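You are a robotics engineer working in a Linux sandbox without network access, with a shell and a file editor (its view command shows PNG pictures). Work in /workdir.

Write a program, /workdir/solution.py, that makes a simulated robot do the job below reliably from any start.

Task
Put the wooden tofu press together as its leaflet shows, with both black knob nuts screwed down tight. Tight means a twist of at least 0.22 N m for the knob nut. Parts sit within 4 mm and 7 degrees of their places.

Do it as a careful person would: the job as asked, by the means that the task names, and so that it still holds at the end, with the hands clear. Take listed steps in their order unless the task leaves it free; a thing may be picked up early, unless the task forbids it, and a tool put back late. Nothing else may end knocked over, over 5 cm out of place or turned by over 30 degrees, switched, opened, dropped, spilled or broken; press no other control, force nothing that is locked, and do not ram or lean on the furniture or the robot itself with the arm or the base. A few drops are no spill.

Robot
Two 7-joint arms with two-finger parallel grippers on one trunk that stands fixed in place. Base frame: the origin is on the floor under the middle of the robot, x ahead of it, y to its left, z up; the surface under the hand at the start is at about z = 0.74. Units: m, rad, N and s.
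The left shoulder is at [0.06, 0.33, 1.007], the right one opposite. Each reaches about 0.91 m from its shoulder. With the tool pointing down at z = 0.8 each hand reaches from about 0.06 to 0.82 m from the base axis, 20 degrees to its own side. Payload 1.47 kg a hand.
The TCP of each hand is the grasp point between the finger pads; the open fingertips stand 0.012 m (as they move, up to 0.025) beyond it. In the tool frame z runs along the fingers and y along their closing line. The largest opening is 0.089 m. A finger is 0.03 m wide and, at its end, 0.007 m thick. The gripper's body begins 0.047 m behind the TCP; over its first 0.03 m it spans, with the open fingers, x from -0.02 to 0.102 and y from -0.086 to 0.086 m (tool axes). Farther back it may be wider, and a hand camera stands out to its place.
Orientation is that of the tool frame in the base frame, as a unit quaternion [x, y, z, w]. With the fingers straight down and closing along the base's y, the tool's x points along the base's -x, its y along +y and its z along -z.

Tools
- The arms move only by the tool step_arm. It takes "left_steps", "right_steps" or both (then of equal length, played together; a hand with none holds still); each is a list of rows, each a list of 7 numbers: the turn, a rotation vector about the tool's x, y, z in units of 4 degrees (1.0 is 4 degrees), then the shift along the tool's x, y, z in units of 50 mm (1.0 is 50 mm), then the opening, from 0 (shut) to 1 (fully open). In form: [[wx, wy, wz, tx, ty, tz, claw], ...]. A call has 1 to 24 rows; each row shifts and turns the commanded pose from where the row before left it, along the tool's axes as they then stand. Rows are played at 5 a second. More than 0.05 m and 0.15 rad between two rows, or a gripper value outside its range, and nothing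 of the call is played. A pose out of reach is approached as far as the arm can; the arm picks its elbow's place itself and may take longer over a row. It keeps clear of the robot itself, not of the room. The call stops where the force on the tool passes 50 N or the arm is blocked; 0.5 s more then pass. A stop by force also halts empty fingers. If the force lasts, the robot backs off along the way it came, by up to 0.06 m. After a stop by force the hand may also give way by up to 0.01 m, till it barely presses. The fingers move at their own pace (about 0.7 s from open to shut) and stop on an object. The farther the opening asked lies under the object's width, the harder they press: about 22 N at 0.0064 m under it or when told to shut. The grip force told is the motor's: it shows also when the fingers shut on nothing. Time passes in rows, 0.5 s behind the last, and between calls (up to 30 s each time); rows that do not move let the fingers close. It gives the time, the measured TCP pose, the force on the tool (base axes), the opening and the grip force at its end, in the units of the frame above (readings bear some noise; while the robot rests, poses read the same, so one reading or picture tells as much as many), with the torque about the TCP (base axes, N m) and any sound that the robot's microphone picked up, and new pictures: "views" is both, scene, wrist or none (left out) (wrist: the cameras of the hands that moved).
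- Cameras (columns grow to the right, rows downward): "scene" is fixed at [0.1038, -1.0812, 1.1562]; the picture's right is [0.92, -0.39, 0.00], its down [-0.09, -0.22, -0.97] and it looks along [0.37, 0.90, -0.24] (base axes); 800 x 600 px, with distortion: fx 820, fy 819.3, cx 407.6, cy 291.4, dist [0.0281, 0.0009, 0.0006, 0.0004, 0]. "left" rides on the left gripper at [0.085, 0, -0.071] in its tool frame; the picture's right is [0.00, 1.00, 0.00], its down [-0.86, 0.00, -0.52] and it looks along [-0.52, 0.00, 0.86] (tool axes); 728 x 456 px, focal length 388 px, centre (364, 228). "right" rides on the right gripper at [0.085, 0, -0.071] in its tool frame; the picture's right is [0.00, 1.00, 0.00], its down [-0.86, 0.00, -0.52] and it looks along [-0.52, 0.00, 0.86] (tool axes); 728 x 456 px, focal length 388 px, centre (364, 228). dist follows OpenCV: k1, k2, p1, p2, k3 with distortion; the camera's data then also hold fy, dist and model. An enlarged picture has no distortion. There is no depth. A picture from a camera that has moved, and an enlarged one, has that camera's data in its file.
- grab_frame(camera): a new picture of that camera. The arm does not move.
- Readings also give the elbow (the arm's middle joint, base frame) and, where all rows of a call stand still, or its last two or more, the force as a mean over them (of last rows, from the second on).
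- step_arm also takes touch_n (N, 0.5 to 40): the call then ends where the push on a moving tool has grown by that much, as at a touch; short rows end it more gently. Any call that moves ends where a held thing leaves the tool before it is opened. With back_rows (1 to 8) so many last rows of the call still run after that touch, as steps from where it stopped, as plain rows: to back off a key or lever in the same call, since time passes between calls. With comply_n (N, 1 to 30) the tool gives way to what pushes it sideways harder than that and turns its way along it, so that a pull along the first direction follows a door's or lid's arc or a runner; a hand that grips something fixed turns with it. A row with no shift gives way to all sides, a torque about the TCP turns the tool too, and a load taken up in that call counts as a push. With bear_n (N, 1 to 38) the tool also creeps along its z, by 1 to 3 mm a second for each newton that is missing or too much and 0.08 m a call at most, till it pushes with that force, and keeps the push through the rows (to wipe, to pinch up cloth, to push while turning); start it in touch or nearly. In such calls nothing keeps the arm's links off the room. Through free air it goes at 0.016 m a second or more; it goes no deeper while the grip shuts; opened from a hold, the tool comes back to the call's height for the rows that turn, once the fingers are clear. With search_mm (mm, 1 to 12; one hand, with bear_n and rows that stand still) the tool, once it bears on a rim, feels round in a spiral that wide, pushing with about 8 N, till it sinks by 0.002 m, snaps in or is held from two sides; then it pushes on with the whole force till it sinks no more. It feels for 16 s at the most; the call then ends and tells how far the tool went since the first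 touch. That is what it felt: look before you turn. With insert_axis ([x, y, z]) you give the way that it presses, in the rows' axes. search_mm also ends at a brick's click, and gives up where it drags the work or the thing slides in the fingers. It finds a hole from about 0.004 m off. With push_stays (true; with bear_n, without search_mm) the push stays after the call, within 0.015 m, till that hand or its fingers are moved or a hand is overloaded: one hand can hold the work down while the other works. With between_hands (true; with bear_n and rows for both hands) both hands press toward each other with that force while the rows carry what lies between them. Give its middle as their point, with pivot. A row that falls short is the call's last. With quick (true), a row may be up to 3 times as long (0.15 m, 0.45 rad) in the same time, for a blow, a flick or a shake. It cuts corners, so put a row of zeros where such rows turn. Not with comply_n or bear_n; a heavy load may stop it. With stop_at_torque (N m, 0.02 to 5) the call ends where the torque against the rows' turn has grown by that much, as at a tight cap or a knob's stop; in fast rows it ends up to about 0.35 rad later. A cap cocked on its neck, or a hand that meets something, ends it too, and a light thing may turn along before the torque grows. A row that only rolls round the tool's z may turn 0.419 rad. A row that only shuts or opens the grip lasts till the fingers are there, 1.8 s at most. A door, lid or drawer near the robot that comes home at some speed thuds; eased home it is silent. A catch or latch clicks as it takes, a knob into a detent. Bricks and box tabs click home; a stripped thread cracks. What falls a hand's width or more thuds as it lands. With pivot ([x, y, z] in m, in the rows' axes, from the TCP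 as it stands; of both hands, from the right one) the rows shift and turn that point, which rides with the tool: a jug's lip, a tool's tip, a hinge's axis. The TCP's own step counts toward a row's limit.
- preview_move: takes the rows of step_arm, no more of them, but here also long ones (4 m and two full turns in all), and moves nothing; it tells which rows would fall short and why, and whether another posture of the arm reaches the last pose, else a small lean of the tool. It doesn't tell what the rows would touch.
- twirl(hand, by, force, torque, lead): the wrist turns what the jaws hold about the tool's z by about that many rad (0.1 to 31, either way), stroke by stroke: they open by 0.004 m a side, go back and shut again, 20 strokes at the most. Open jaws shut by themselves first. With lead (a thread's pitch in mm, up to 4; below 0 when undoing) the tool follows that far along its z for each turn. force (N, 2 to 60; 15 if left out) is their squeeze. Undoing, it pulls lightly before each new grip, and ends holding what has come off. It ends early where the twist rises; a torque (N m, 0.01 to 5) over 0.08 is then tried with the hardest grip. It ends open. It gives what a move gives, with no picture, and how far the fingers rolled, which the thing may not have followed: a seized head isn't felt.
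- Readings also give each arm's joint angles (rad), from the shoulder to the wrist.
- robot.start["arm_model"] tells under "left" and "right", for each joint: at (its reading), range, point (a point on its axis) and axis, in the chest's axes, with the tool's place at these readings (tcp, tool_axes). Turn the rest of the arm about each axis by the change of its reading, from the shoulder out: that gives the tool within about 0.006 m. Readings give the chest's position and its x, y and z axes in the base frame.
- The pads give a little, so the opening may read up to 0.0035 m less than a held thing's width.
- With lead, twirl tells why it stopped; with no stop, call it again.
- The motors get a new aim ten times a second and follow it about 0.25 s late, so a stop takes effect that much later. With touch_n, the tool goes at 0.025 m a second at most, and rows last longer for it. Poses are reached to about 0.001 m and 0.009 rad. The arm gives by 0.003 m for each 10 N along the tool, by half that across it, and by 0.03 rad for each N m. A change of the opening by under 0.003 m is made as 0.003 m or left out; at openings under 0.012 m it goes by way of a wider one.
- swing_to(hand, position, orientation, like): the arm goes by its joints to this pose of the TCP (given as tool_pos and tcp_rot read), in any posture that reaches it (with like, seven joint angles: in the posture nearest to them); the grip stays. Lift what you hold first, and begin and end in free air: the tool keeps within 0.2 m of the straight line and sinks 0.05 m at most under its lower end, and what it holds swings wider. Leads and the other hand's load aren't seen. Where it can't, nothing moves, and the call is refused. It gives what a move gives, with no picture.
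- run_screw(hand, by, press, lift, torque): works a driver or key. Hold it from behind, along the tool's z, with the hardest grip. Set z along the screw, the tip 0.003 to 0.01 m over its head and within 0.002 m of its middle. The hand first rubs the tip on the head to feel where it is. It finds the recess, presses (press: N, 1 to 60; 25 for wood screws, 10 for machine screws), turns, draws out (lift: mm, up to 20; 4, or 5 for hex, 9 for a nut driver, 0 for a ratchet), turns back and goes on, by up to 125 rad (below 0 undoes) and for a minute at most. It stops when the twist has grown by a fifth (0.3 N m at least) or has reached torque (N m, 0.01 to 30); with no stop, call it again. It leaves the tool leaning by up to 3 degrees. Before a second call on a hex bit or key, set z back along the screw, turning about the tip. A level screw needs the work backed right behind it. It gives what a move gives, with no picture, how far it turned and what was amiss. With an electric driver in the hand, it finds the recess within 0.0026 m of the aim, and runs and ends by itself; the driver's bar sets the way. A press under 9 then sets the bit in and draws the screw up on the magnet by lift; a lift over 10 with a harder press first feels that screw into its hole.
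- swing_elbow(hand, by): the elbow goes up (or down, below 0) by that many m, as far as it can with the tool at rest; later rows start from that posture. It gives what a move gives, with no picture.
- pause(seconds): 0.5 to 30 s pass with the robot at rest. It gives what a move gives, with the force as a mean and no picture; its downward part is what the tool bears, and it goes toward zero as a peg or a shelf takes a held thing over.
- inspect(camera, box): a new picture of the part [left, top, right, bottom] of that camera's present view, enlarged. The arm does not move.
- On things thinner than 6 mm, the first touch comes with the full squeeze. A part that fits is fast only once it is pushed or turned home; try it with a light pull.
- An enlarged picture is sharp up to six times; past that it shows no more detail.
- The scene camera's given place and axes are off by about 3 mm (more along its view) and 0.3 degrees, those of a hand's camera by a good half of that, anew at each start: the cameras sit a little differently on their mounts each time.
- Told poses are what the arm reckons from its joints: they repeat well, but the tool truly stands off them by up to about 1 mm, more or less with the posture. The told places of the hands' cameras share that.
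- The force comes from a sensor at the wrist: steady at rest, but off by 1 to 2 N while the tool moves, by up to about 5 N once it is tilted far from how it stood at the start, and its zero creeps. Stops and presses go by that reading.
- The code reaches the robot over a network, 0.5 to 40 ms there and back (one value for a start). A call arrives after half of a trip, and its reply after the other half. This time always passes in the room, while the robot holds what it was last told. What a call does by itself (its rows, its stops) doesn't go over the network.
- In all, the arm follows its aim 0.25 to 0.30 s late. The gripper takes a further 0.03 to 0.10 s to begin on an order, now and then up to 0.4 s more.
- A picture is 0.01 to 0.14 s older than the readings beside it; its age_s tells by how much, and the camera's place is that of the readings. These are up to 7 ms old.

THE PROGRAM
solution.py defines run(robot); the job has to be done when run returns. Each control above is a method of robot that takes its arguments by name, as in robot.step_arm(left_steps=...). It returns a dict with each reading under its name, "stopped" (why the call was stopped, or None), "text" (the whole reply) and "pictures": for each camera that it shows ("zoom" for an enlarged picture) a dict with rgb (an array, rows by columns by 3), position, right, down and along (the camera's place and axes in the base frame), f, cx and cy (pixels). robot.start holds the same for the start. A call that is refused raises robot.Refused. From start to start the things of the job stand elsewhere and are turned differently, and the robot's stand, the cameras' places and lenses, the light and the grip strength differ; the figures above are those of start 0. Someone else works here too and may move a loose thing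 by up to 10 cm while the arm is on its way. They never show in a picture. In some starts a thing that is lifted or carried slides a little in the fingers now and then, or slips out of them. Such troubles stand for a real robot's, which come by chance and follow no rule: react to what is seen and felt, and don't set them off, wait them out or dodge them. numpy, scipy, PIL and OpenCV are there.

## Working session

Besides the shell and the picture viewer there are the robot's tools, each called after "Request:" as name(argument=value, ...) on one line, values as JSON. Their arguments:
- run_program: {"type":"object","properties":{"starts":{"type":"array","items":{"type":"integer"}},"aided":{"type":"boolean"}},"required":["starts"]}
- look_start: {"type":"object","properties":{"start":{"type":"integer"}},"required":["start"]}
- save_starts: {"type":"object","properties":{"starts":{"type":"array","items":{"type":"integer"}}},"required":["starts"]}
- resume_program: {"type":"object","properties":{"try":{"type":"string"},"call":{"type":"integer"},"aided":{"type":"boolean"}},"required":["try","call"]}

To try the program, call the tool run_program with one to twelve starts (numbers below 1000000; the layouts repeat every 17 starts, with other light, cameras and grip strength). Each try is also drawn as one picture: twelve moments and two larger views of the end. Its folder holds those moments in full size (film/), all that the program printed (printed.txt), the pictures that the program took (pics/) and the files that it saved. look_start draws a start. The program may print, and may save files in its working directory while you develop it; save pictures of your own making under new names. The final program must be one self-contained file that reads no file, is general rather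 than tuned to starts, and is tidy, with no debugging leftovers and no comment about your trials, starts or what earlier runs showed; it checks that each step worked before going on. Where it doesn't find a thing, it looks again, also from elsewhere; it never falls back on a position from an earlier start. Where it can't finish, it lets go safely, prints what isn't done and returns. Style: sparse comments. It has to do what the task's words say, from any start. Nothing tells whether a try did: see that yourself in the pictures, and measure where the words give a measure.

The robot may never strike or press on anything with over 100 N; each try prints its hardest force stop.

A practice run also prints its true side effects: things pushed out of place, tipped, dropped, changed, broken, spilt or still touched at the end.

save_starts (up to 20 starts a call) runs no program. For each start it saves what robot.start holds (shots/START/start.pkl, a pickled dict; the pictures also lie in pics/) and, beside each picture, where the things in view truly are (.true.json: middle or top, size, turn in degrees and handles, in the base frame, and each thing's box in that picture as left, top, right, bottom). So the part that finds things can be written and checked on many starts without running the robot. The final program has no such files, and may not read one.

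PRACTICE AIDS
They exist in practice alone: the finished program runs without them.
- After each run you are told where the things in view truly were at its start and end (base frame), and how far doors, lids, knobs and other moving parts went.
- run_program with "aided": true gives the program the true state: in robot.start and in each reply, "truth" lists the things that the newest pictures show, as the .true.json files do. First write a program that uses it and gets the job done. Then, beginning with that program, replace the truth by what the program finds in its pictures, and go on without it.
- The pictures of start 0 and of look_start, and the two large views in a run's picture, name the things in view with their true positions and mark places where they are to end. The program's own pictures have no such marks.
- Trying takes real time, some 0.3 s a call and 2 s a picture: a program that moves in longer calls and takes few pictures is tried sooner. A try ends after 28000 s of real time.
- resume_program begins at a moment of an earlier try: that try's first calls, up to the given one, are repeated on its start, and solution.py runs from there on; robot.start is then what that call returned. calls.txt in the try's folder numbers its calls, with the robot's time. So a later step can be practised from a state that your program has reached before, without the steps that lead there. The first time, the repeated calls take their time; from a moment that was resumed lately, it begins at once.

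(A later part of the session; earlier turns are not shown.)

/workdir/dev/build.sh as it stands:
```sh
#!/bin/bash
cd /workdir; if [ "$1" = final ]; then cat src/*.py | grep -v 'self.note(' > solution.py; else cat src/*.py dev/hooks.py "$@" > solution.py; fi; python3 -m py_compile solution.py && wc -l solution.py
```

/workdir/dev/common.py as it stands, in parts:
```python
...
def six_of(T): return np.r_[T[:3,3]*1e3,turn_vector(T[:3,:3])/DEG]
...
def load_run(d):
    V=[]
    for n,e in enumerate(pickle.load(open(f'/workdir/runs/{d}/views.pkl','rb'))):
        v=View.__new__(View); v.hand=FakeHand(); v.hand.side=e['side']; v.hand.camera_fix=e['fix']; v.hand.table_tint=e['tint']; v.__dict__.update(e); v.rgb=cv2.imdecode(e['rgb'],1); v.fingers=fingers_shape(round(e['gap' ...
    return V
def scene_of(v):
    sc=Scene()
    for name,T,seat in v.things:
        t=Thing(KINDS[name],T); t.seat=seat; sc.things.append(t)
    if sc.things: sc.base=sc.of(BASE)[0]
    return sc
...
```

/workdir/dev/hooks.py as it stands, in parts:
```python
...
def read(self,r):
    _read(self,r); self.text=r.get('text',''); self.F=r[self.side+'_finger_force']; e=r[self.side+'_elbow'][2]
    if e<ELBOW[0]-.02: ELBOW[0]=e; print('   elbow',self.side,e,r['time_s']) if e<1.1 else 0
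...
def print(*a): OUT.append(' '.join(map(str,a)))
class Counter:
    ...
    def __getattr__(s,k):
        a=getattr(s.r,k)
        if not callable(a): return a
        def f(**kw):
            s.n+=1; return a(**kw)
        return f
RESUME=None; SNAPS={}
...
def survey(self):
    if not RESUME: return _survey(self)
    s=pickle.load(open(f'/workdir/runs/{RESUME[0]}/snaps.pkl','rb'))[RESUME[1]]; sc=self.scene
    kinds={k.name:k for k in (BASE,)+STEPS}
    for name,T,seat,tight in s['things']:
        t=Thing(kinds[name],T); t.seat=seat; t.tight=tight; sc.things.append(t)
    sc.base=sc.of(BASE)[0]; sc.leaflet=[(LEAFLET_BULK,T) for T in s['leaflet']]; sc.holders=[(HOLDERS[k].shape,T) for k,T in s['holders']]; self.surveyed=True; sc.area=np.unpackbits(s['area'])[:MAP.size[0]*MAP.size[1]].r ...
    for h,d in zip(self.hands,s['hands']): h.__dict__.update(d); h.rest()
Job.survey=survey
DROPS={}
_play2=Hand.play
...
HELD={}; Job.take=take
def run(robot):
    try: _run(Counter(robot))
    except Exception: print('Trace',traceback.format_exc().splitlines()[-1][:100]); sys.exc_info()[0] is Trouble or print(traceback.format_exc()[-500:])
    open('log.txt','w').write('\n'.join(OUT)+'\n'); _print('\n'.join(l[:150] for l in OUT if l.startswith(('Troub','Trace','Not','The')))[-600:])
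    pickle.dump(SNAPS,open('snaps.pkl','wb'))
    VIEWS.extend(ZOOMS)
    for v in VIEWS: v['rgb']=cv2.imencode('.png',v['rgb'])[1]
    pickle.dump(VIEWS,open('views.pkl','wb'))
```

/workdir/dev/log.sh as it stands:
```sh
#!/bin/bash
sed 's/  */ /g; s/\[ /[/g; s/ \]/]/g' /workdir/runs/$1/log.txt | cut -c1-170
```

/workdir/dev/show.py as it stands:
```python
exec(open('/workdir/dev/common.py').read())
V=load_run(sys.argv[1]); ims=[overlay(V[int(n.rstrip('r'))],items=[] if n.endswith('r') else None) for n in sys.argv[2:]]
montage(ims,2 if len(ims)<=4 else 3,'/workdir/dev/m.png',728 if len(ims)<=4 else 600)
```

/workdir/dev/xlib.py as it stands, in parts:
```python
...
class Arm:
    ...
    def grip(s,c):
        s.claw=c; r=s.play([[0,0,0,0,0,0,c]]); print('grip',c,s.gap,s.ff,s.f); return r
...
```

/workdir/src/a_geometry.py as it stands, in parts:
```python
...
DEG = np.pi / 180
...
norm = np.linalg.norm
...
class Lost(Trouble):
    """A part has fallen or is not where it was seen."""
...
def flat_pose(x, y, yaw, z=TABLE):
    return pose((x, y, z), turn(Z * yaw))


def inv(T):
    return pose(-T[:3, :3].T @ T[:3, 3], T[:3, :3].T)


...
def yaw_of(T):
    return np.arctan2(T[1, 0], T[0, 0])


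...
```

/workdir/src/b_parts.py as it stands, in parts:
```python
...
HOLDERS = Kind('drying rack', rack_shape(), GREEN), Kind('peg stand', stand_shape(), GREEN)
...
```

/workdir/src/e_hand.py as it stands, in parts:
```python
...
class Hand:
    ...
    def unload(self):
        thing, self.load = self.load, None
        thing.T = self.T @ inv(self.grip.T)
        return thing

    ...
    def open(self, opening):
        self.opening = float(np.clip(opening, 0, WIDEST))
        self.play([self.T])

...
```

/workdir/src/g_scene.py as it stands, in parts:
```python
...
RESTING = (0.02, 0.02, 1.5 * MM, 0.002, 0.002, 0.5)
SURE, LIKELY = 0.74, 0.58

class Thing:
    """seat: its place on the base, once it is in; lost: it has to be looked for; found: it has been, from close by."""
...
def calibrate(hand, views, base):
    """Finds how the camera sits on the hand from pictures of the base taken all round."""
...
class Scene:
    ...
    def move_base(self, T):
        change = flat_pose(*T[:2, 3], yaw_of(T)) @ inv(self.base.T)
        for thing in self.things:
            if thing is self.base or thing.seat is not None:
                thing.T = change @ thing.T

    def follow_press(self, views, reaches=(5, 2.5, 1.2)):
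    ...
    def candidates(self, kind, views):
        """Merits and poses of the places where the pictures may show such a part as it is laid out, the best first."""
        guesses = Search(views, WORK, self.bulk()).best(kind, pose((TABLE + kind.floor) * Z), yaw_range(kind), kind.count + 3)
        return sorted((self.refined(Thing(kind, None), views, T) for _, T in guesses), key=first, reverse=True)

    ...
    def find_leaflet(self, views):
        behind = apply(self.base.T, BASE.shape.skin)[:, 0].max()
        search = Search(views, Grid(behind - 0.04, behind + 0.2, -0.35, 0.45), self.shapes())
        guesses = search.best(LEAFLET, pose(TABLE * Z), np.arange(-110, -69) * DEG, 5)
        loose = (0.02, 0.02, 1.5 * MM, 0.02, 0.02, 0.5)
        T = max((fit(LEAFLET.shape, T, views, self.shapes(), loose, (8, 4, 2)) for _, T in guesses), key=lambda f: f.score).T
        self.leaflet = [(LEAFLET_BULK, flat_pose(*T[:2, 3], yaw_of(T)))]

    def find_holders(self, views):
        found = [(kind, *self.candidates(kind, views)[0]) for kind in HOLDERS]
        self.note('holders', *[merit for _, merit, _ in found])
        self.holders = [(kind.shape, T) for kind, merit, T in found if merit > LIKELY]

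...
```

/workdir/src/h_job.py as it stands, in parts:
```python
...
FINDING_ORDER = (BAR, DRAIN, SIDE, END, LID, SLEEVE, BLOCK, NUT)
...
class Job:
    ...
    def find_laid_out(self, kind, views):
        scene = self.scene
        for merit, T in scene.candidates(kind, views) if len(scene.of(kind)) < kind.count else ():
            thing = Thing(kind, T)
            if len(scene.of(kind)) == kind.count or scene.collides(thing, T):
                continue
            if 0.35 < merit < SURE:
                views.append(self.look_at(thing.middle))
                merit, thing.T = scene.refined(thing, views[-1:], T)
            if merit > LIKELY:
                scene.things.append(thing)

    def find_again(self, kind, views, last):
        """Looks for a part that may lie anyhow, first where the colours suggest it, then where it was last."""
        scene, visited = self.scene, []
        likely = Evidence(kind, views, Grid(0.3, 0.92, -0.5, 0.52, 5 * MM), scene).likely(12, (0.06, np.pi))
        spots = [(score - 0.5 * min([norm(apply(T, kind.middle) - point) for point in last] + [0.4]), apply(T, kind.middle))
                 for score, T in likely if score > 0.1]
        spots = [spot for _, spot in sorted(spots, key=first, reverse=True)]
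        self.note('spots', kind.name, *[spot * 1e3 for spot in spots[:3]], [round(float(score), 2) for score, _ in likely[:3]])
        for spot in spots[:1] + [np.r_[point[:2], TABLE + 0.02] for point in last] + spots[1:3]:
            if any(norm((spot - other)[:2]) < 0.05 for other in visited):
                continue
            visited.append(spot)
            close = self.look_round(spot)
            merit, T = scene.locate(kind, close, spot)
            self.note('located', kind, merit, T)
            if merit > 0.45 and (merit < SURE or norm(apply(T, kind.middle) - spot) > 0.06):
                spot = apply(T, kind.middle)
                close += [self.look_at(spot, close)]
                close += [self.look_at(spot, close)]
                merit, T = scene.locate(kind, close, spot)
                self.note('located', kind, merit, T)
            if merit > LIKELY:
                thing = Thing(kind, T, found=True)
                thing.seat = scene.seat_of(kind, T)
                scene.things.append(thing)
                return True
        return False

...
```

Request:
run_program(starts=[5,7])

```text
start 5: the program ran to its end; ended at 253 s after 152 calls; force stops 0; side effects: none; picture: runs/028_start5/film.png
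truly, at the start (base frame, m): tofu press base middle [0.63, 0.091, 0.811], turned -88.0 degrees; ribbed drain board middle [0.444, 0.366, 0.749], turned 101.0 degrees; grooved side board middle [0.646, 0.342, 0.779], turned -92.0 degrees; end board middle [0.596, 0.294, 0.774], turned -92.0 degrees; grooved side board middle [0.694, 0.34, 0.779], turned -92.0 degrees; end board middle [0.599, 0.394, 0.774], turned -92.0 degrees; pressing lid middle [0.497, -0.122, 0.767], turned -2.0 degrees; round pressing block middle [0.74, -0.019, 0.753], turned -119.0 degrees; stop sleeve middle [0.675, -0.113, 0.79], turned 105.0 degrees; stop sleeve middle [0.691, -0.175, 0.79], turned 105.0 degrees; cross bar middle [0.461, 0.145, 0.749], turned 58.0 degrees; knob nut middle [0.471, -0.031, 0.749], turned -9.0 degrees; knob nut middle [0.448, -0.25, 0.749], turned 37.0 degrees; baked mooncake middle [0.527, -0.345, 0.761], turned -100.0 degrees; cooling board middle [0.572, -0.345, 0.745], turned -90.0 degrees; green tea mooncake middle [0.617, -0.345, 0.761], turned -75.0 degrees
truly, at the end (base frame, m): tofu press base middle [0.63, 0.091, 0.811], turned -88.0 degrees; ribbed drain board middle [0.63, 0.091, 0.768], turned 92.0 degrees; grooved side board middle [0.666, 0.092, 0.785], turned -88.0 degrees; end board middle [0.596, 0.294, 0.774], turned -92.0 degrees; grooved side board middle [0.693, 0.342, 0.779], turned -92.0 degrees; end board middle [0.599, 0.394, 0.774], turned -92.0 degrees; pressing lid middle [0.497, -0.122, 0.767], turned -2.0 degrees; round pressing block middle [0.74, -0.019, 0.753], turned -119.0 degrees; stop sleeve middle [0.675, -0.113, 0.79], turned 105.0 degrees; stop sleeve middle [0.691, -0.175, 0.79], turned 105.0 degrees; cross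 bar middle [0.461, 0.145, 0.749], turned 58.0 degrees; knob nut middle [0.471, -0.031, 0.749], turned -9.0 degrees; knob nut middle [0.448, -0.25, 0.749], turned 37.0 degrees; green drying rack middle [0.646, 0.342, 0.751], turned -92.0 degrees; copper divider middle [0.672, 0.635, 0.784], turned -90.0 degrees; copper divider middle [0.637, 0.635, 0.784], turned -90.0 degrees
truly, parts that move: red gift box front wall turns from 90 (shut) to 0 (open) degrees: 0 at the start, 0 to 0 on the way, 0 at the end; red gift box left front ear turns from 90 (shut) to 0 (open) degrees: -0 at the start, -0 to -0 on the way, -0 at the end
Trace TypeError: catching classes that do not inherit from BaseException is not allowed

start 7: the program ran to its end; ended at 129 s after 76 calls; force stops 0; side effects: none; picture: runs/028_start7/film.png
truly, at the start (base frame, m): tofu press base middle [0.703, 0.058, 0.811], turned -113.0 degrees; ribbed drain board middle [0.512, 0.337, 0.749], turned -101.0 degrees; grooved side board middle [0.725, 0.309, 0.779], turned -87.0 degrees; end board middle [0.679, 0.256, 0.774], turned -87.0 degrees; grooved side board middle [0.773, 0.311, 0.779], turned -87.0 degrees; end board middle [0.675, 0.356, 0.774], turned -87.0 degrees; pressing lid middle [0.523, -0.17, 0.767], turned 65.0 degrees; round pressing block middle [0.886, -0.25, 0.753], turned 101.0 degrees; stop sleeve middle [0.732, -0.152, 0.79], turned 95.0 degrees; stop sleeve middle [0.738, -0.216, 0.79], turned 95.0 degrees; cross bar middle [0.547, 0.133, 0.749], turned 91.0 degrees; knob nut middle [0.611, -0.238, 0.749], turned 100.0 degrees; knob nut middle [0.77, -0.303, 0.749], turned 173.0 degrees; silver divider middle [0.617, 0.585, 0.784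], turned -90.0 degrees; silver divider middle [0.652, 0.585, 0.784], turned -90.0 degrees; copper divider middle [0.687, 0.585, 0.784], turned -90.0 degrees
truly, at the end (base frame, m): tofu press base middle [0.703, 0.058, 0.811], turned -113.0 degrees; ribbed drain board middle [0.512, 0.337, 0.749], turned -101.0 degrees; grooved side board middle [0.725, 0.309, 0.779], turned -87.0 degrees; end board middle [0.679, 0.256, 0.774], turned -87.0 degrees; grooved side board middle [0.773, 0.311, 0.779], turned -87.0 degrees; end board middle [0.675, 0.356, 0.774], turned -87.0 degrees; pressing lid middle [0.523, -0.17, 0.767], turned 65.0 degrees; round pressing block middle [0.886, -0.25, 0.753], turned 101.0 degrees; stop sleeve middle [0.732, -0.152, 0.79], turned 95.0 degrees; stop sleeve middle [0.738, -0.216, 0.79], turned 95.0 degrees; cross bar middle [0.547, 0.133, 0.749], turned 91.0 degrees; knob nut middle [0.611, -0.238, 0.749], turned 100.0 degrees; knob nut middle [0.77, -0.303, 0.749], turned 173.0 degrees; tofu press leaflet middle [0.937, 0.033, 0.873], turned -94.0 degrees; green peg stand middle [0.735, -0.184, 0.755], turned -85.0 degrees; green drying rack middle [0.725, 0.309, 0.751], turned -87.0 degrees
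truly, parts that move: red gift box left outer wall turns from 90 (shut) to 0 (open) degrees: -0 at the start, -0 to -0 on the way, -0 at the end; red gift box left wall top turns from 90 (shut) to 0 (open) degrees: 0 at the start, 0 to 0 on the way, 0 at the end
Trace TypeError: catching classes that do not inherit from BaseException is not allowed
```

```bash
cd /workdir; ls runs | tail -2
```

```text
028_start5
028_start7
```

```bash
cd /workdir; sed -i 's/if not callable(a): return a/if not callable(a) or isinstance(a,type): return a/' dev/hooks.py; dev/log.sh 028_start5 | grep -v '^ *\(File\|\^\)' | head -30;  dev/log.sh 028_start7 | head -20
```

```text
 refined v12 sleeve 0.72 [0.8 -3.83 0.] h 0.66 0.86
@87
PLAN drain board [443.54 366.28 749.] 0 left cost 2.9 tilt 0 lean 0 tip [22. 0. 11.]
 refined v13 drain board 0.97 [-0.06 0.58 -0.07] gap 0.0511 F27.8
 v14 0.96 0.96 0.96 3 [0.2 -0. -1.2 0.1] b 0.87 0.85 223 m 13
 v15 0.96 0.96 0.96 3 [0.2 -0. -1.2 0.1] b 0.96 0.96 193 m 0.57 mouth 0.3 down -1.1 b 0.95 0.89 323
 IN v16 0.98 n356 [0.2 -0.4 -1.5] [0.1 0.1 -0.2]
@114
PLAN side board [645.64 341.19 779.] 0 left cost 0.7 tilt 10 lean 0 tip [-14. 0. 38.]
 refined v17 side board 0.99 [0.31 0.83 -0.17] gap 0.0119 F28.5
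 v18 0.96 0.97 0.96 3 [0.9 0.1 0.2 -0.9] b 0.92 0.87 289 m 14
 v19 0.96 0.95 0.96 3 [1. 0.2 0.4 -1.] b 0.94 0.89 228 m 1.1 mouth 7.4 down 1.3 b 0.93 0.9 347
 IN v20 0.96 n134 [-0.8 -0.2 1.5] [-0.2 0.4 -0.1]
@142
PLAN side board [694.65 340.38 779.] 1 left cost 0.7 tilt 10 lean 0 tip [14. 0. 38.]
 refined v21 side board 0.97 [-0.05 1.56 -0.32] gap 0.0119 F26.9
Trace TypeError: catching classes that do not inherit from BaseException is not allowed
g of the above exception, another exception occurred:

Traceback (most recent call last):
TypeError: catching classes that do not inherit from BaseException is not allowed

Trace TypeError: catching classes that do not inherit from BaseException is not allowed
g of the above exception, another exception occurred:

Traceback (most recent call last):
 File "solution.py", line 2039, in run
 try: _run(Counter(robot))
 ~~~~^^^^^^^^^^^^^^^^
 File "solution.py", line 1921, in run
 Job(robot).work()
 ~~~~~~~~~~~~~~~^^
 File "solution.py", line 1899, in work
 except (Trouble, self.robot.Refused) as trouble:
TypeError: catching classes that do not inherit from BaseException is not allowed
```

```bash
cd /workdir; dev/build.sh; tail -4 runs/028_start7/calls.txt; python3 dev/show.py 028_start7 0 1 2 3 -2 -1
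```

```text
2045 solution.py
73 127.0 s step_arm
74 127.7 s step_arm
75 128.7 s pause
76 128.8 s grab_frame
```

View /workdir/dev/m.png

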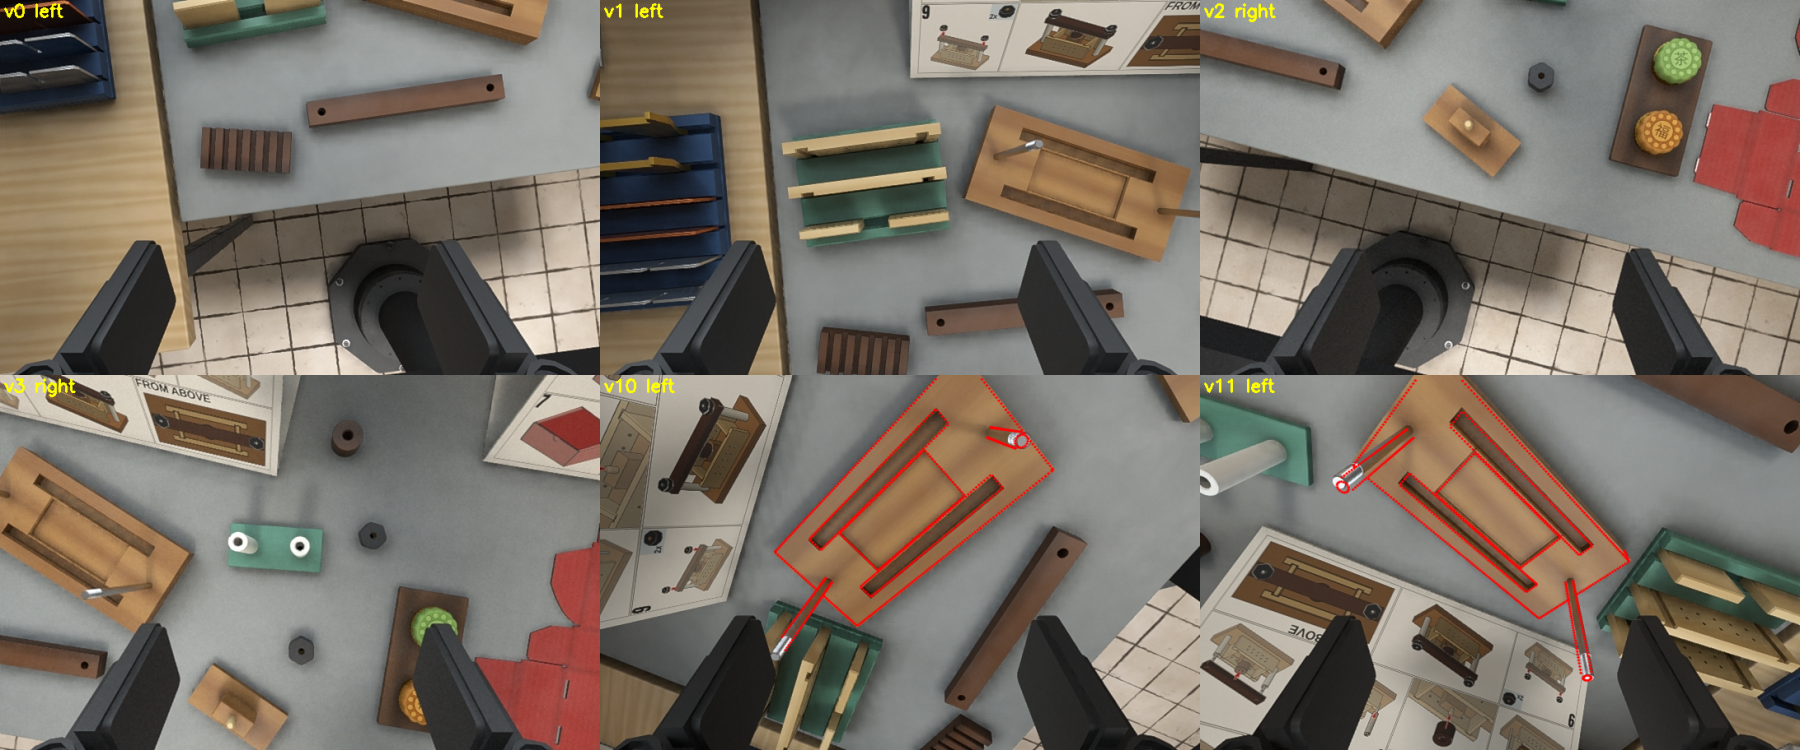

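```bash
cd /workdir; cat > dev/x.py <<'E'
exec(open('/workdir/dev/common.py').read())
V=load_run('028_start7'); 
H={s:[v for v in V if v.side==s][-1].hand for s in ('left','right')}
for v in V: v.hand=H[v.side]
sc=scene_of(V[-1])
sc.base.T=calibrate(H['left'],V[-4:],sc.base.T); print(six_of(H['left'].camera_fix))
sc.find_leaflet(V)
for kind in FINDING_ORDER:
    t0=time.time(); c=sc.candidates(kind,V); print(kind.name,[(round(float(m),2),(T[:2,3]*1e3).round().tolist()) for m,T in c],round(time.time()-t0))
    for m,T in c[:kind.count]: sc.things.append(Thing(kind,T))
for kind in HOLDERS:
    c=sc.candidates(kind,V); print(kind.name,[(round(float(m),2),(T[:2,3]*1e3).round().tolist(),round(yaw_of(T)/DEG)) for m,T in c])
E
python3 dev/x.py
```

```text
[-1.99  1.26  3.81 -0.    0.01 -0.03]
cross bar [(0.94, [548.0, 132.0]), (0.35, [440.0, 241.0]), (0.28, [528.0, 340.0]), (0.23, [488.0, 324.0])] 2
drain board [(0.94, [512.0, 336.0]), (0.82, [509.0, 319.0]), (0.82, [515.0, 352.0]), (0.72, [506.0, 303.0])] 1
side board [(0.94, [725.0, 306.0]), (0.83, [773.0, 304.0]), (0.72, [680.0, 286.0]), (0.6, [771.0, 335.0]), (0.27, [521.0, 412.0])] 3
end board [(0.81, [679.0, 255.0]), (0.81, [675.0, 354.0]), (0.45, [469.0, 414.0]), (0.35, [511.0, 415.0]), (0.03, [895.0, -60.0])] 1
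lid [(0.86, [522.0, -172.0]), (0.38, [662.0, 460.0]), (0.37, [642.0, 461.0]), (0.23, [768.0, 461.0])] 1
sleeve [(0.88, [731.0, -153.0]), (0.69, [737.0, -216.0]), (0.22, [447.0, 22.0]), (0.17, [609.0, -453.0]), (0.16, [504.0, -454.0])] 1
pressing block [(0.87, [884.0, -252.0]), (0.32, [604.0, -242.0]), (0.21, [628.0, -363.0]), (0.14, [405.0, -147.0])] 1
knob nut [(0.86, [609.0, -240.0]), (0.78, [768.0, -304.0]), (0.52, [287.0, -183.0]), (0.5, [320.0, -211.0]), (0.43, [301.0, 244.0])] 1
drying rack [(0.66, [725.0, 309.0], 92), (0.29, [692.0, 307.0], 93), (0.02, [651.0, 574.0], 89), (0.01, [765.0, 577.0], 89)]
peg stand [(0.83, [734.0, -184.0], 95), (0.57, [281.0, -286.0], 90), (0.46, [372.0, -265.0], 0), (0.43, [372.0, -317.0], 0)]
```

```bash
cd /workdir; sed -i 's/for kind, merit, T in found if merit > LIKELY/for kind, merit, T in found if merit > FAINT/; s/^SURE, LIKELY = 0.74, 0.58/SURE, LIKELY, FAINT = 0.74, 0.58, 0.42/' src/g_scene.py; sed -i 's/if 0.35 < merit < SURE/if FAINT < merit < SURE/; s/if merit > 0.45 and/if merit > FAINT and/' src/h_job.py; dev/build.sh
```

```text
2045 solution.py
```

Request:
run_program(starts=[7,5])

```text
start 7: the program ran to its end; ended at 745 s after 449 calls; force stops 0; side effects: none; picture: runs/029_start7/film.png
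truly, at the start (base frame, m): tofu press base middle [0.703, 0.058, 0.811], turned -113.0 degrees; ribbed drain board middle [0.512, 0.337, 0.749], turned -101.0 degrees; grooved side board middle [0.725, 0.309, 0.779], turned -87.0 degrees; end board middle [0.679, 0.256, 0.774], turned -87.0 degrees; grooved side board middle [0.773, 0.311, 0.779], turned -87.0 degrees; end board middle [0.675, 0.356, 0.774], turned -87.0 degrees; pressing lid middle [0.523, -0.17, 0.767], turned 65.0 degrees; round pressing block middle [0.886, -0.25, 0.753], turned 101.0 degrees; stop sleeve middle [0.732, -0.152, 0.79], turned 95.0 degrees; stop sleeve middle [0.738, -0.216, 0.79], turned 95.0 degrees; cross bar middle [0.547, 0.133, 0.749], turned 91.0 degrees; knob nut middle [0.611, -0.238, 0.749], turned 100.0 degrees; knob nut middle [0.77, -0.303, 0.749], turned 173.0 degrees; silver divider middle [0.617, 0.585, 0.784], turned -90.0 degrees; silver divider middle [0.652, 0.585, 0.784], turned -90.0 degrees; copper divider middle [0.687, 0.585, 0.784], turned -90.0 degrees
truly, at the end (base frame, m): tofu press base middle [0.703, 0.058, 0.811], turned -113.0 degrees; grooved side board middle [0.67, 0.072, 0.785], turned 67.0 degrees; end board middle [0.728, 0.118, 0.79], turned -23.0 degrees; grooved side board middle [0.737, 0.044, 0.785], turned -113.0 degrees; end board middle [0.677, -0.001, 0.79], turned 157.0 degrees; pressing lid middle [0.704, 0.057, 0.804], turned 67.0 degrees; round pressing block middle [0.704, 0.056, 0.831], turned 153.0 degrees; stop sleeve middle [0.732, -0.152, 0.79], turned 95.0 degrees; stop sleeve middle [0.662, -0.038, 0.804], turned 118.0 degrees; cross bar middle [0.547, 0.133, 0.749], turned 91.0 degrees; knob nut middle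 [0.611, -0.238, 0.749], turned 100.0 degrees; knob nut middle [0.77, -0.303, 0.749], turned 173.0 degrees; green peg stand middle [0.735, -0.184, 0.755], turned -85.0 degrees; tofu press leaflet middle [0.937, 0.033, 0.873], turned -94.0 degrees; green drying rack middle [0.725, 0.309, 0.751], turned -87.0 degrees; silver divider middle [0.617, 0.585, 0.784], turned -90.0 degrees
truly, parts that move: red gift box left outer wall turns from 90 (shut) to 0 (open) degrees: -0 at the start, -0 to -0 on the way, -0 at the end; red gift box left wall top turns from 90 (shut) to 0 (open) degrees: 0 at the start, 0 to 0 on the way, 0 at the end
Trouble: the sleeve does not sit in its place b 0.44 0.44 524 b 0.23 0.26 426
Trouble: the base is not where it was seen b 0.23 0.22 1417
Trace  [ 7.28e-06  1.25e-05  9.98e-01]].

start 5: the program ran to its end; ended at 132 s after 80 calls; force stops 0; side effects: none; picture: runs/029_start5/film.png
truly, at the start (base frame, m): tofu press base middle [0.63, 0.091, 0.811], turned -88.0 degrees; ribbed drain board middle [0.444, 0.366, 0.749], turned 101.0 degrees; grooved side board middle [0.646, 0.342, 0.779], turned -92.0 degrees; end board middle [0.596, 0.294, 0.774], turned -92.0 degrees; grooved side board middle [0.694, 0.34, 0.779], turned -92.0 degrees; end board middle [0.599, 0.394, 0.774], turned -92.0 degrees; pressing lid middle [0.497, -0.122, 0.767], turned -2.0 degrees; round pressing block middle [0.74, -0.019, 0.753], turned -119.0 degrees; stop sleeve middle [0.675, -0.113, 0.79], turned 105.0 degrees; stop sleeve middle [0.691, -0.175, 0.79], turned 105.0 degrees; cross bar middle [0.461, 0.145, 0.749], turned 58.0 degrees; knob nut middle [0.471, -0.031, 0.749], turned -9.0 degrees; knob nut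 middle [0.448, -0.25, 0.749], turned 37.0 degrees; baked mooncake middle [0.527, -0.345, 0.761], turned -100.0 degrees; cooling board middle [0.572, -0.345, 0.745], turned -90.0 degrees; green tea mooncake middle [0.617, -0.345, 0.761], turned -75.0 degrees
truly, at the end (base frame, m): tofu press base middle [0.63, 0.091, 0.811], turned -88.0 degrees; ribbed drain board middle [0.444, 0.366, 0.749], turned 101.0 degrees; grooved side board middle [0.646, 0.342, 0.779], turned -92.0 degrees; end board middle [0.596, 0.294, 0.774], turned -92.0 degrees; grooved side board middle [0.694, 0.34, 0.779], turned -92.0 degrees; end board middle [0.599, 0.394, 0.774], turned -92.0 degrees; pressing lid middle [0.497, -0.122, 0.767], turned -2.0 degrees; round pressing block middle [0.74, -0.019, 0.753], turned -119.0 degrees; stop sleeve middle [0.675, -0.113, 0.79], turned 105.0 degrees; stop sleeve middle [0.691, -0.175, 0.79], turned 105.0 degrees; cross bar middle [0.461, 0.145, 0.749], turned 58.0 degrees; knob nut middle [0.471, -0.031, 0.749], turned -9.0 degrees; knob nut middle [0.448, -0.25, 0.749], turned 37.0 degrees; tofu press leaflet middle [0.888, 0.056, 0.873], turned -92.0 degrees; green peg stand middle [0.683, -0.144, 0.755], turned -75.0 degrees; green drying rack middle [0.646, 0.342, 0.751], turned -92.0 degrees
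truly, parts that move: red gift box front wall turns from 90 (shut) to 0 (open) degrees: 0 at the start, 0 to 0 on the way, 0 at the end; red gift box left front ear turns from 90 (shut) to 0 (open) degrees: -0 at the start, -0 to -0 on the way, -0 at the end
Trace IndexError: list index out of range
```

```bash
cd /workdir; dev/log.sh 029_start5 | tail -12;  dev/log.sh 029_start7 | grep -v '^ v[0-9]' | tail -42
```

```text
Trace IndexError: list index out of range
rvey
 scene.find_holders(views)
 ~~~~~~~~~~~~~~~~~~^^^^^^^
 File "solution.py", line 1352, in find_holders
 self.note('holders', *[merit for _, merit, _ in found])
 ~~~~~~~~~^^^^^^^^^^^^^^^^^^^^^^^^^^^^^^^^^^^^^^^^^^^^^^
 File "solution.py", line 1968, in note
 elif what in('base','miss','holders','stood'): OUT[-1]+=f' {what[0]} '+' '.join(f'{x:.2g}' if x<9 else f'{x:.0f}' for x in a)
 ~~~^^^^
IndexError: list index out of range

 elbow left 1.0911 258.4
 refined v21 side board 0.98 [0.8 1.17 -0.75] gap 0.0121 F28.0
@166
PLAN side board [594. 308. 771.] 0 right cost 13.8 tilt 40 lean 7 tip [22. 0. 38.]
 refined v23 side board 0.89 [-0.25 -3.02 -0.07]
 elbow right 1.046 315.2
 elbow right 1.02 318.0 gap 0.0121 F27.3
 landed 6.6 [-0.4, -0.4, 0.8] [30.9, -49.6, -0.1] 3.7 down 0.8 b 0.95 0.9 274
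 IN v26 0.99 n117 [-0. -0.3 1.1] [0.3 -0.2 0.2]
@204
PLAN end board [680.33 253.61 774.] 1 left cost 4.3 tilt 30 lean 0 tip [6. 0. 18.]
 refined v27 end board 0.96 [-1.01 1.05 1.18] gap 0.0101 F28.0
 IN v30 0.89 n145 [-0.9 0.4 -0.8] [-0.2 0.3 -0.]
@238
PLAN end board [674.63 355.14 774.] 0 left cost 4.1 tilt 25 lean 0 tip [0. 0. 13.]
 refined v31 end board 0.94 [0.93 0.43 -0.23] gap 0.0101 F27.9
 IN v34 0.97 n210 [0.2 0.1 -1.6] [-1.2 -0.2 -0.5]
@269
PLAN lid [524.4 -171.32 765.] 0 left cost 1.5 tilt 5 lean 0 tip [0. 0. 16.]
 refined v35 lid 0.9 [0.85 -1.57 -0.23] gap 0.0481 F28.2
 IN v38 0.83 n155 [0.9 0.7 -1.1] [-1.3 -0.9 0.3]
@297
PLAN pressing block [886.85 -253.07 753.] 0 right cost 6.2 tilt 30 lean 0 tip [6. 0. 13.]
 refined v39 pressing block 0.89 [-0.19 -1.33 0.] gap 0.038 F28.0
 IN v42 0.77 n107 [-0.4 1.5 -0.3] [-0.2 -0.3 -0.]
@327
PLAN sleeve [737.19 -216.03 790.5] 0 right cost 2.6 tilt 5 lean 0 tip [0. 0. 24.]
 refined v43 sleeve 0.84 [1.44 1.36 0.] gap 0.02 F28.0
 IN v46 0.83 n122 [-5.1 -2.5 1.9] [-0. -1. -0.1] b 0.64 0.64 451
 IN v48 0.45 n89 [1.2 0.6 2.8] [0.5 -0.4 -0.2]
Trouble: the sleeve does not sit in its place b 0.44 0.44 524 b 0.23 0.26 426
Trouble: the base is not where it was seen b 0.23 0.22 1417
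Trace [7.28e-06 1.25e-05 9.98e-01]].
 ~~~~~~~~~~~^^^^^^^^^^^^^^^^^^^^^^^^^^^^^
 File "solution.py", line 37, in turn_vector
 return Rotation.from_matrix(R).as_rotvec()
 ~~~~~~~~~~~~~~~~~~~~^^^
 File "scipy/spatial/transform/_rotation.pyx", line 1143, in scipy.spatial.transform._rotation.Rotation.from_matrix
ValueError: Non-positive determinant (left-handed or null coordinate frame) in rotation matrix 0: [[-2.05e+09 -2.08e+09 4.11e+04]
 [-2.08e+09 -2.11e+09 4.17e+04]
 [7.28e-06 1.25e-05 9.98e-01]].
```

```bash
cd /workdir; python3 - <<'E'
def sub(f,a,b):
    s=open(f).read(); assert s.count(a)>=1,(f,a); open(f,'w').write(s.replace(a,b))
sub('src/g_scene.py','''        change = flat_pose(*T[:2, 3], yaw_of(T)) @ inv(self.base.T)
        for thing in self.things:
            if thing is self.base or thing.seat is not None:
                thing.T = change @ thing.T
''','''        before, self.base.T = self.base.T, flat_pose(*T[:2, 3], yaw_of(T))
        for thing in self.things:
            if thing.seat is not None:
                thing.T = self.base.T @ inv(before) @ thing.T
''')
f='dev/hooks.py'
sub(f,"OUT=[]","OUT=['']")
s=open(f).read()
a=s.index('DROPS={}'); b=s.index('def run(robot):\n    try')
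s=s[:a]+'''DROPS={}; CUR=[None]
_play2=Hand.play
def play2(self,poses,**o):
    if self.load and CUR[0] is not None:
        for k,(A,B) in enumerate(zip([self.T,*poses],poses)):
            CUR[0]-=norm(A[:3,3]-B[:3,3])
            if CUR[0]<0:
                CUR[0]=None; _play2(self,poses[:k+1],**o); t=self.unload(); t.lost=True; self.open(self.grip.gap)
                raise Lost(f'INJECTED {t.kind.name} at {(t.middle*1e3).round()}')
    return _play2(self,poses,**o)
Hand.play=play2
_take=Job.take
def take(self,thing,plan):
    d=DROPS.get(thing.kind.name); CUR[0]=d.pop(0) if d and not thing.found and not hasattr(thing,'tried') else None; thing.tried=1
    return _take(self,thing,plan)
Job.take=take
_refresh=Job.refresh
def refresh(self):
    if RESUME and not SNAPS: return survey(self)
    _refresh(self)
Job.refresh=refresh
'''+s[b:]
s=s.replace("l[:150] for l in OUT if l.startswith","l.split(' b 0')[0][:90] for l in OUT if l.startswith")
open(f,'w').write(s)
E
echo "DROPS.update({'side board':[.03,.2],'end board':[.15,.05],'sleeve':[.04,.2],'knob nut':[.2,.3],'drain board':[.2],'cross bar':[.1]}); ATTEMPTS=20" > /tmp/d.py; dev/build.sh /tmp/d.py
```

```text
2048 solution.py
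```

Request:
run_program(starts=[6,9])

```text
start 6: the program ran to its end; ended at 1269 s after 764 calls; force stops 0; side effects: none; picture: runs/030_start6/film.png
truly, at the start (base frame, m): tofu press base middle [0.721, 0.112, 0.811], turned 111.0 degrees; ribbed drain board middle [0.496, 0.374, 0.749], turned 69.0 degrees; grooved side board middle [0.692, 0.355, 0.779], turned -90.0 degrees; end board middle [0.644, 0.305, 0.774], turned -90.0 degrees; grooved side board middle [0.74, 0.355, 0.779], turned -90.0 degrees; end board middle [0.644, 0.405, 0.774], turned -90.0 degrees; pressing lid middle [0.564, 0.056, 0.767], turned 98.0 degrees; round pressing block middle [0.864, -0.149, 0.753], turned 35.0 degrees; stop sleeve middle [0.723, -0.133, 0.79], turned 100.0 degrees; stop sleeve middle [0.735, -0.196, 0.79], turned 100.0 degrees; cross bar middle [0.473, 0.135, 0.749], turned -101.0 degrees; knob nut middle [0.592, -0.068, 0.749], turned 12.0 degrees; knob nut middle [0.524, -0.062, 0.749], turned 73.0 degrees; baked mooncake middle [0.577, -0.345, 0.761], turned -100.0 degrees; cooling board middle [0.622, -0.345, 0.745], turned -90.0 degrees; green tea mooncake middle [0.667, -0.345, 0.761], turned -75.0 degrees
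truly, at the end (base frame, m): tofu press base middle [0.721, 0.112, 0.811], turned 111.0 degrees; ribbed drain board middle [0.529, 0.34, 0.749], turned 51.0 degrees; grooved side board middle [0.692, 0.355, 0.779], turned -90.0 degrees; end board middle [0.644, 0.305, 0.774], turned -90.0 degrees; grooved side board middle [0.74, 0.355, 0.779], turned -90.0 degrees; end board middle [0.644, 0.405, 0.774], turned -90.0 degrees; pressing lid middle [0.564, 0.056, 0.767], turned 98.0 degrees; round pressing block middle [0.864, -0.149, 0.753], turned 35.0 degrees; stop sleeve middle [0.723, -0.133, 0.79], turned 100.0 degrees; stop sleeve middle [0.735, -0.196, 0.79], turned 100.0 degrees; cross bar middle [0.473, 0.135, 0.749], turned -101.0 degrees; knob nut middle [0.592, -0.068, 0.749], turned 12.0 degrees; knob nut middle [0.524, -0.062, 0.749], turned 73.0 degrees; red gift box front wall middle [0.501, -0.62, 0.741], turned to 0.0 degrees (shut 90.0, open 0.0); silver divider middle [0.617, 0.635, 0.784], turned -90.0 degrees; red gift box left front ear middle [0.501, -0.507, 0.741], turned to -0.0 degrees (shut 90.0, open 0.0)
truly, parts that move: red gift box front wall turns from 90 (shut) to 0 (open) degrees: 0 at the start, 0 to 0 on the way, 0 at the end; red gift box left front ear turns from 90 (shut) to 0 (open) degrees: -0 at the start, -0 to -0 on the way, -0 at the end; red gift box right front ear turns from 90 (shut) to 0 (open) degrees: -0 at the start, -0 to -0 on the way, -0 at the end
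ther hand can take it
Trouble: the drain board lies where neither hand can take it
Trouble: the drain board lies where neither hand can take it
Trouble: the drain board lies where neither hand can take it
Trouble: the drain board lies where neither hand can take it
Trouble: the drain board lies where neither hand can take it
Trouble: the drain board lies where neither hand can take it
Trouble: the drain board lies where neither hand can take it
Trouble: the drain board lies where neither hand can take it
Not done: 1 drain board to put in, 2 side board to put in, 2 end board to put in, 1 lid to

start 9: the program ran to its end; ended at 3274 s after 1927 calls; force stops 0; side effects: none; picture: runs/030_start9/film.png
truly, at the start (base frame, m): tofu press base middle [0.686, 0.08, 0.811], turned 87.0 degrees; ribbed drain board middle [0.486, 0.346, 0.749], turned -106.0 degrees; grooved side board middle [0.668, 0.339, 0.779], turned -104.0 degrees; end board middle [0.609, 0.303, 0.774], turned -104.0 degrees; grooved side board middle [0.715, 0.327, 0.779], turned -104.0 degrees; end board middle [0.634, 0.399, 0.774], turned -104.0 degrees; pressing lid middle [0.562, -0.213, 0.767], turned 151.0 degrees; round pressing block middle [0.84, -0.168, 0.753], turned 91.0 degrees; stop sleeve middle [0.692, -0.113, 0.79], turned 76.0 degrees; stop sleeve middle [0.676, -0.175, 0.79], turned 76.0 degrees; cross bar middle [0.524, 0.08, 0.749], turned -67.0 degrees; knob nut middle [0.516, -0.074, 0.749], turned -101.0 degrees; knob nut middle [0.74, -0.266, 0.749], turned -158.0 degrees; green drying rack middle [0.668, 0.339, 0.751], turned -104.0 degrees; baked mooncake middle [0.527, -0.345, 0.761], turned -100.0 degrees; cooling board middle [0.572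, -0.345, 0.745], turned -90.0 degrees
truly, at the end (base frame, m): tofu press base middle [0.686, 0.075, 0.811], turned 87.0 degrees; grooved side board middle [0.727, 0.073, 0.785], turned -93.0 degrees; end board middle [0.685, 0.01, 0.79], turned -3.0 degrees; grooved side board middle [0.651, 0.077, 0.785], turned 87.0 degrees; end board middle [0.691, 0.139, 0.79], turned 177.0 degrees; pressing lid middle [0.687, 0.075, 0.804], turned 87.0 degrees; round pressing block middle [0.687, 0.075, 0.831], turned 73.0 degrees; stop sleeve middle [0.636, -0.086, 0.75], turned 124.0 degrees; stop sleeve middle [0.676, -0.176, 0.79], turned 75.0 degrees; cross bar middle [0.524, 0.079, 0.749], turned -67.0 degrees; knob nut middle [0.516, -0.074, 0.749], turned -101.0 degrees; knob nut middle [0.74, -0.266, 0.749], turned -158.0 degrees; silver divider middle [0.567, 0.635, 0.784], turned -90.0 degrees; red gift box front wall middle [0.451, -0.62, 0.741], turned to 0.0 degrees (shut 90.0, open 0.0); silver divider middle [0.602, 0.635, 0.784], turned -90.0 degrees; red gift box left front ear middle [0.451, -0.507, 0.741], turned to -0.0 degrees (shut 90.0, open 0.0)
truly, parts that move: red gift box front wall turns from 90 (shut) to 0 (open) degrees: 0 at the start, 0 to 0 on the way, 0 at the end; red gift box left front ear turns from 90 (shut) to 0 (open) degrees: -0 at the start, -0 to -0 on the way, -0 at the end; red gift box left inner wall turns from 90 (shut) to 0 (open) degrees: 0 at the start, 0 to 0 on the way, 0 at the end; red gift box left lid wing turns from 90 (shut) to 0 (open) degrees: 0 at the start, 0 to 0 on the way, 0 at the end; red gift box left back ear turns from 90 (shut) to 0 (open) degrees: 0 at the start, 0 to 0 on the way, 0 at the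 end; red gift box left outer wall turns from 90 (shut) to 0 (open) degrees: -0 at the start, -0 to -0 on the way, -0 at the end
TED sleeve at [ 674. -176.  852.]
Trouble: INJECTED sleeve at [694. -51. 941.]
Trouble: the fingers met something above the sleeve
Trouble: a sleeve is missing
Trouble: a sleeve is missing
Trouble: the fingers did not close on the sleeve
Trouble: the left arm did not get through (None)
Trouble: a sleeve is missing
Trouble: the fingers did not close on the sleeve
Trouble: a sleeve is missing
Trouble: a sleeve is missing
Trouble: a sleeve is missing
Trouble: a sleeve is missing
Trouble: a sleeve is missing
Not done: 2 sleeve to put in, 1 cross bar to put in, 2 knob nut to put in, 2 knob nut to t
```

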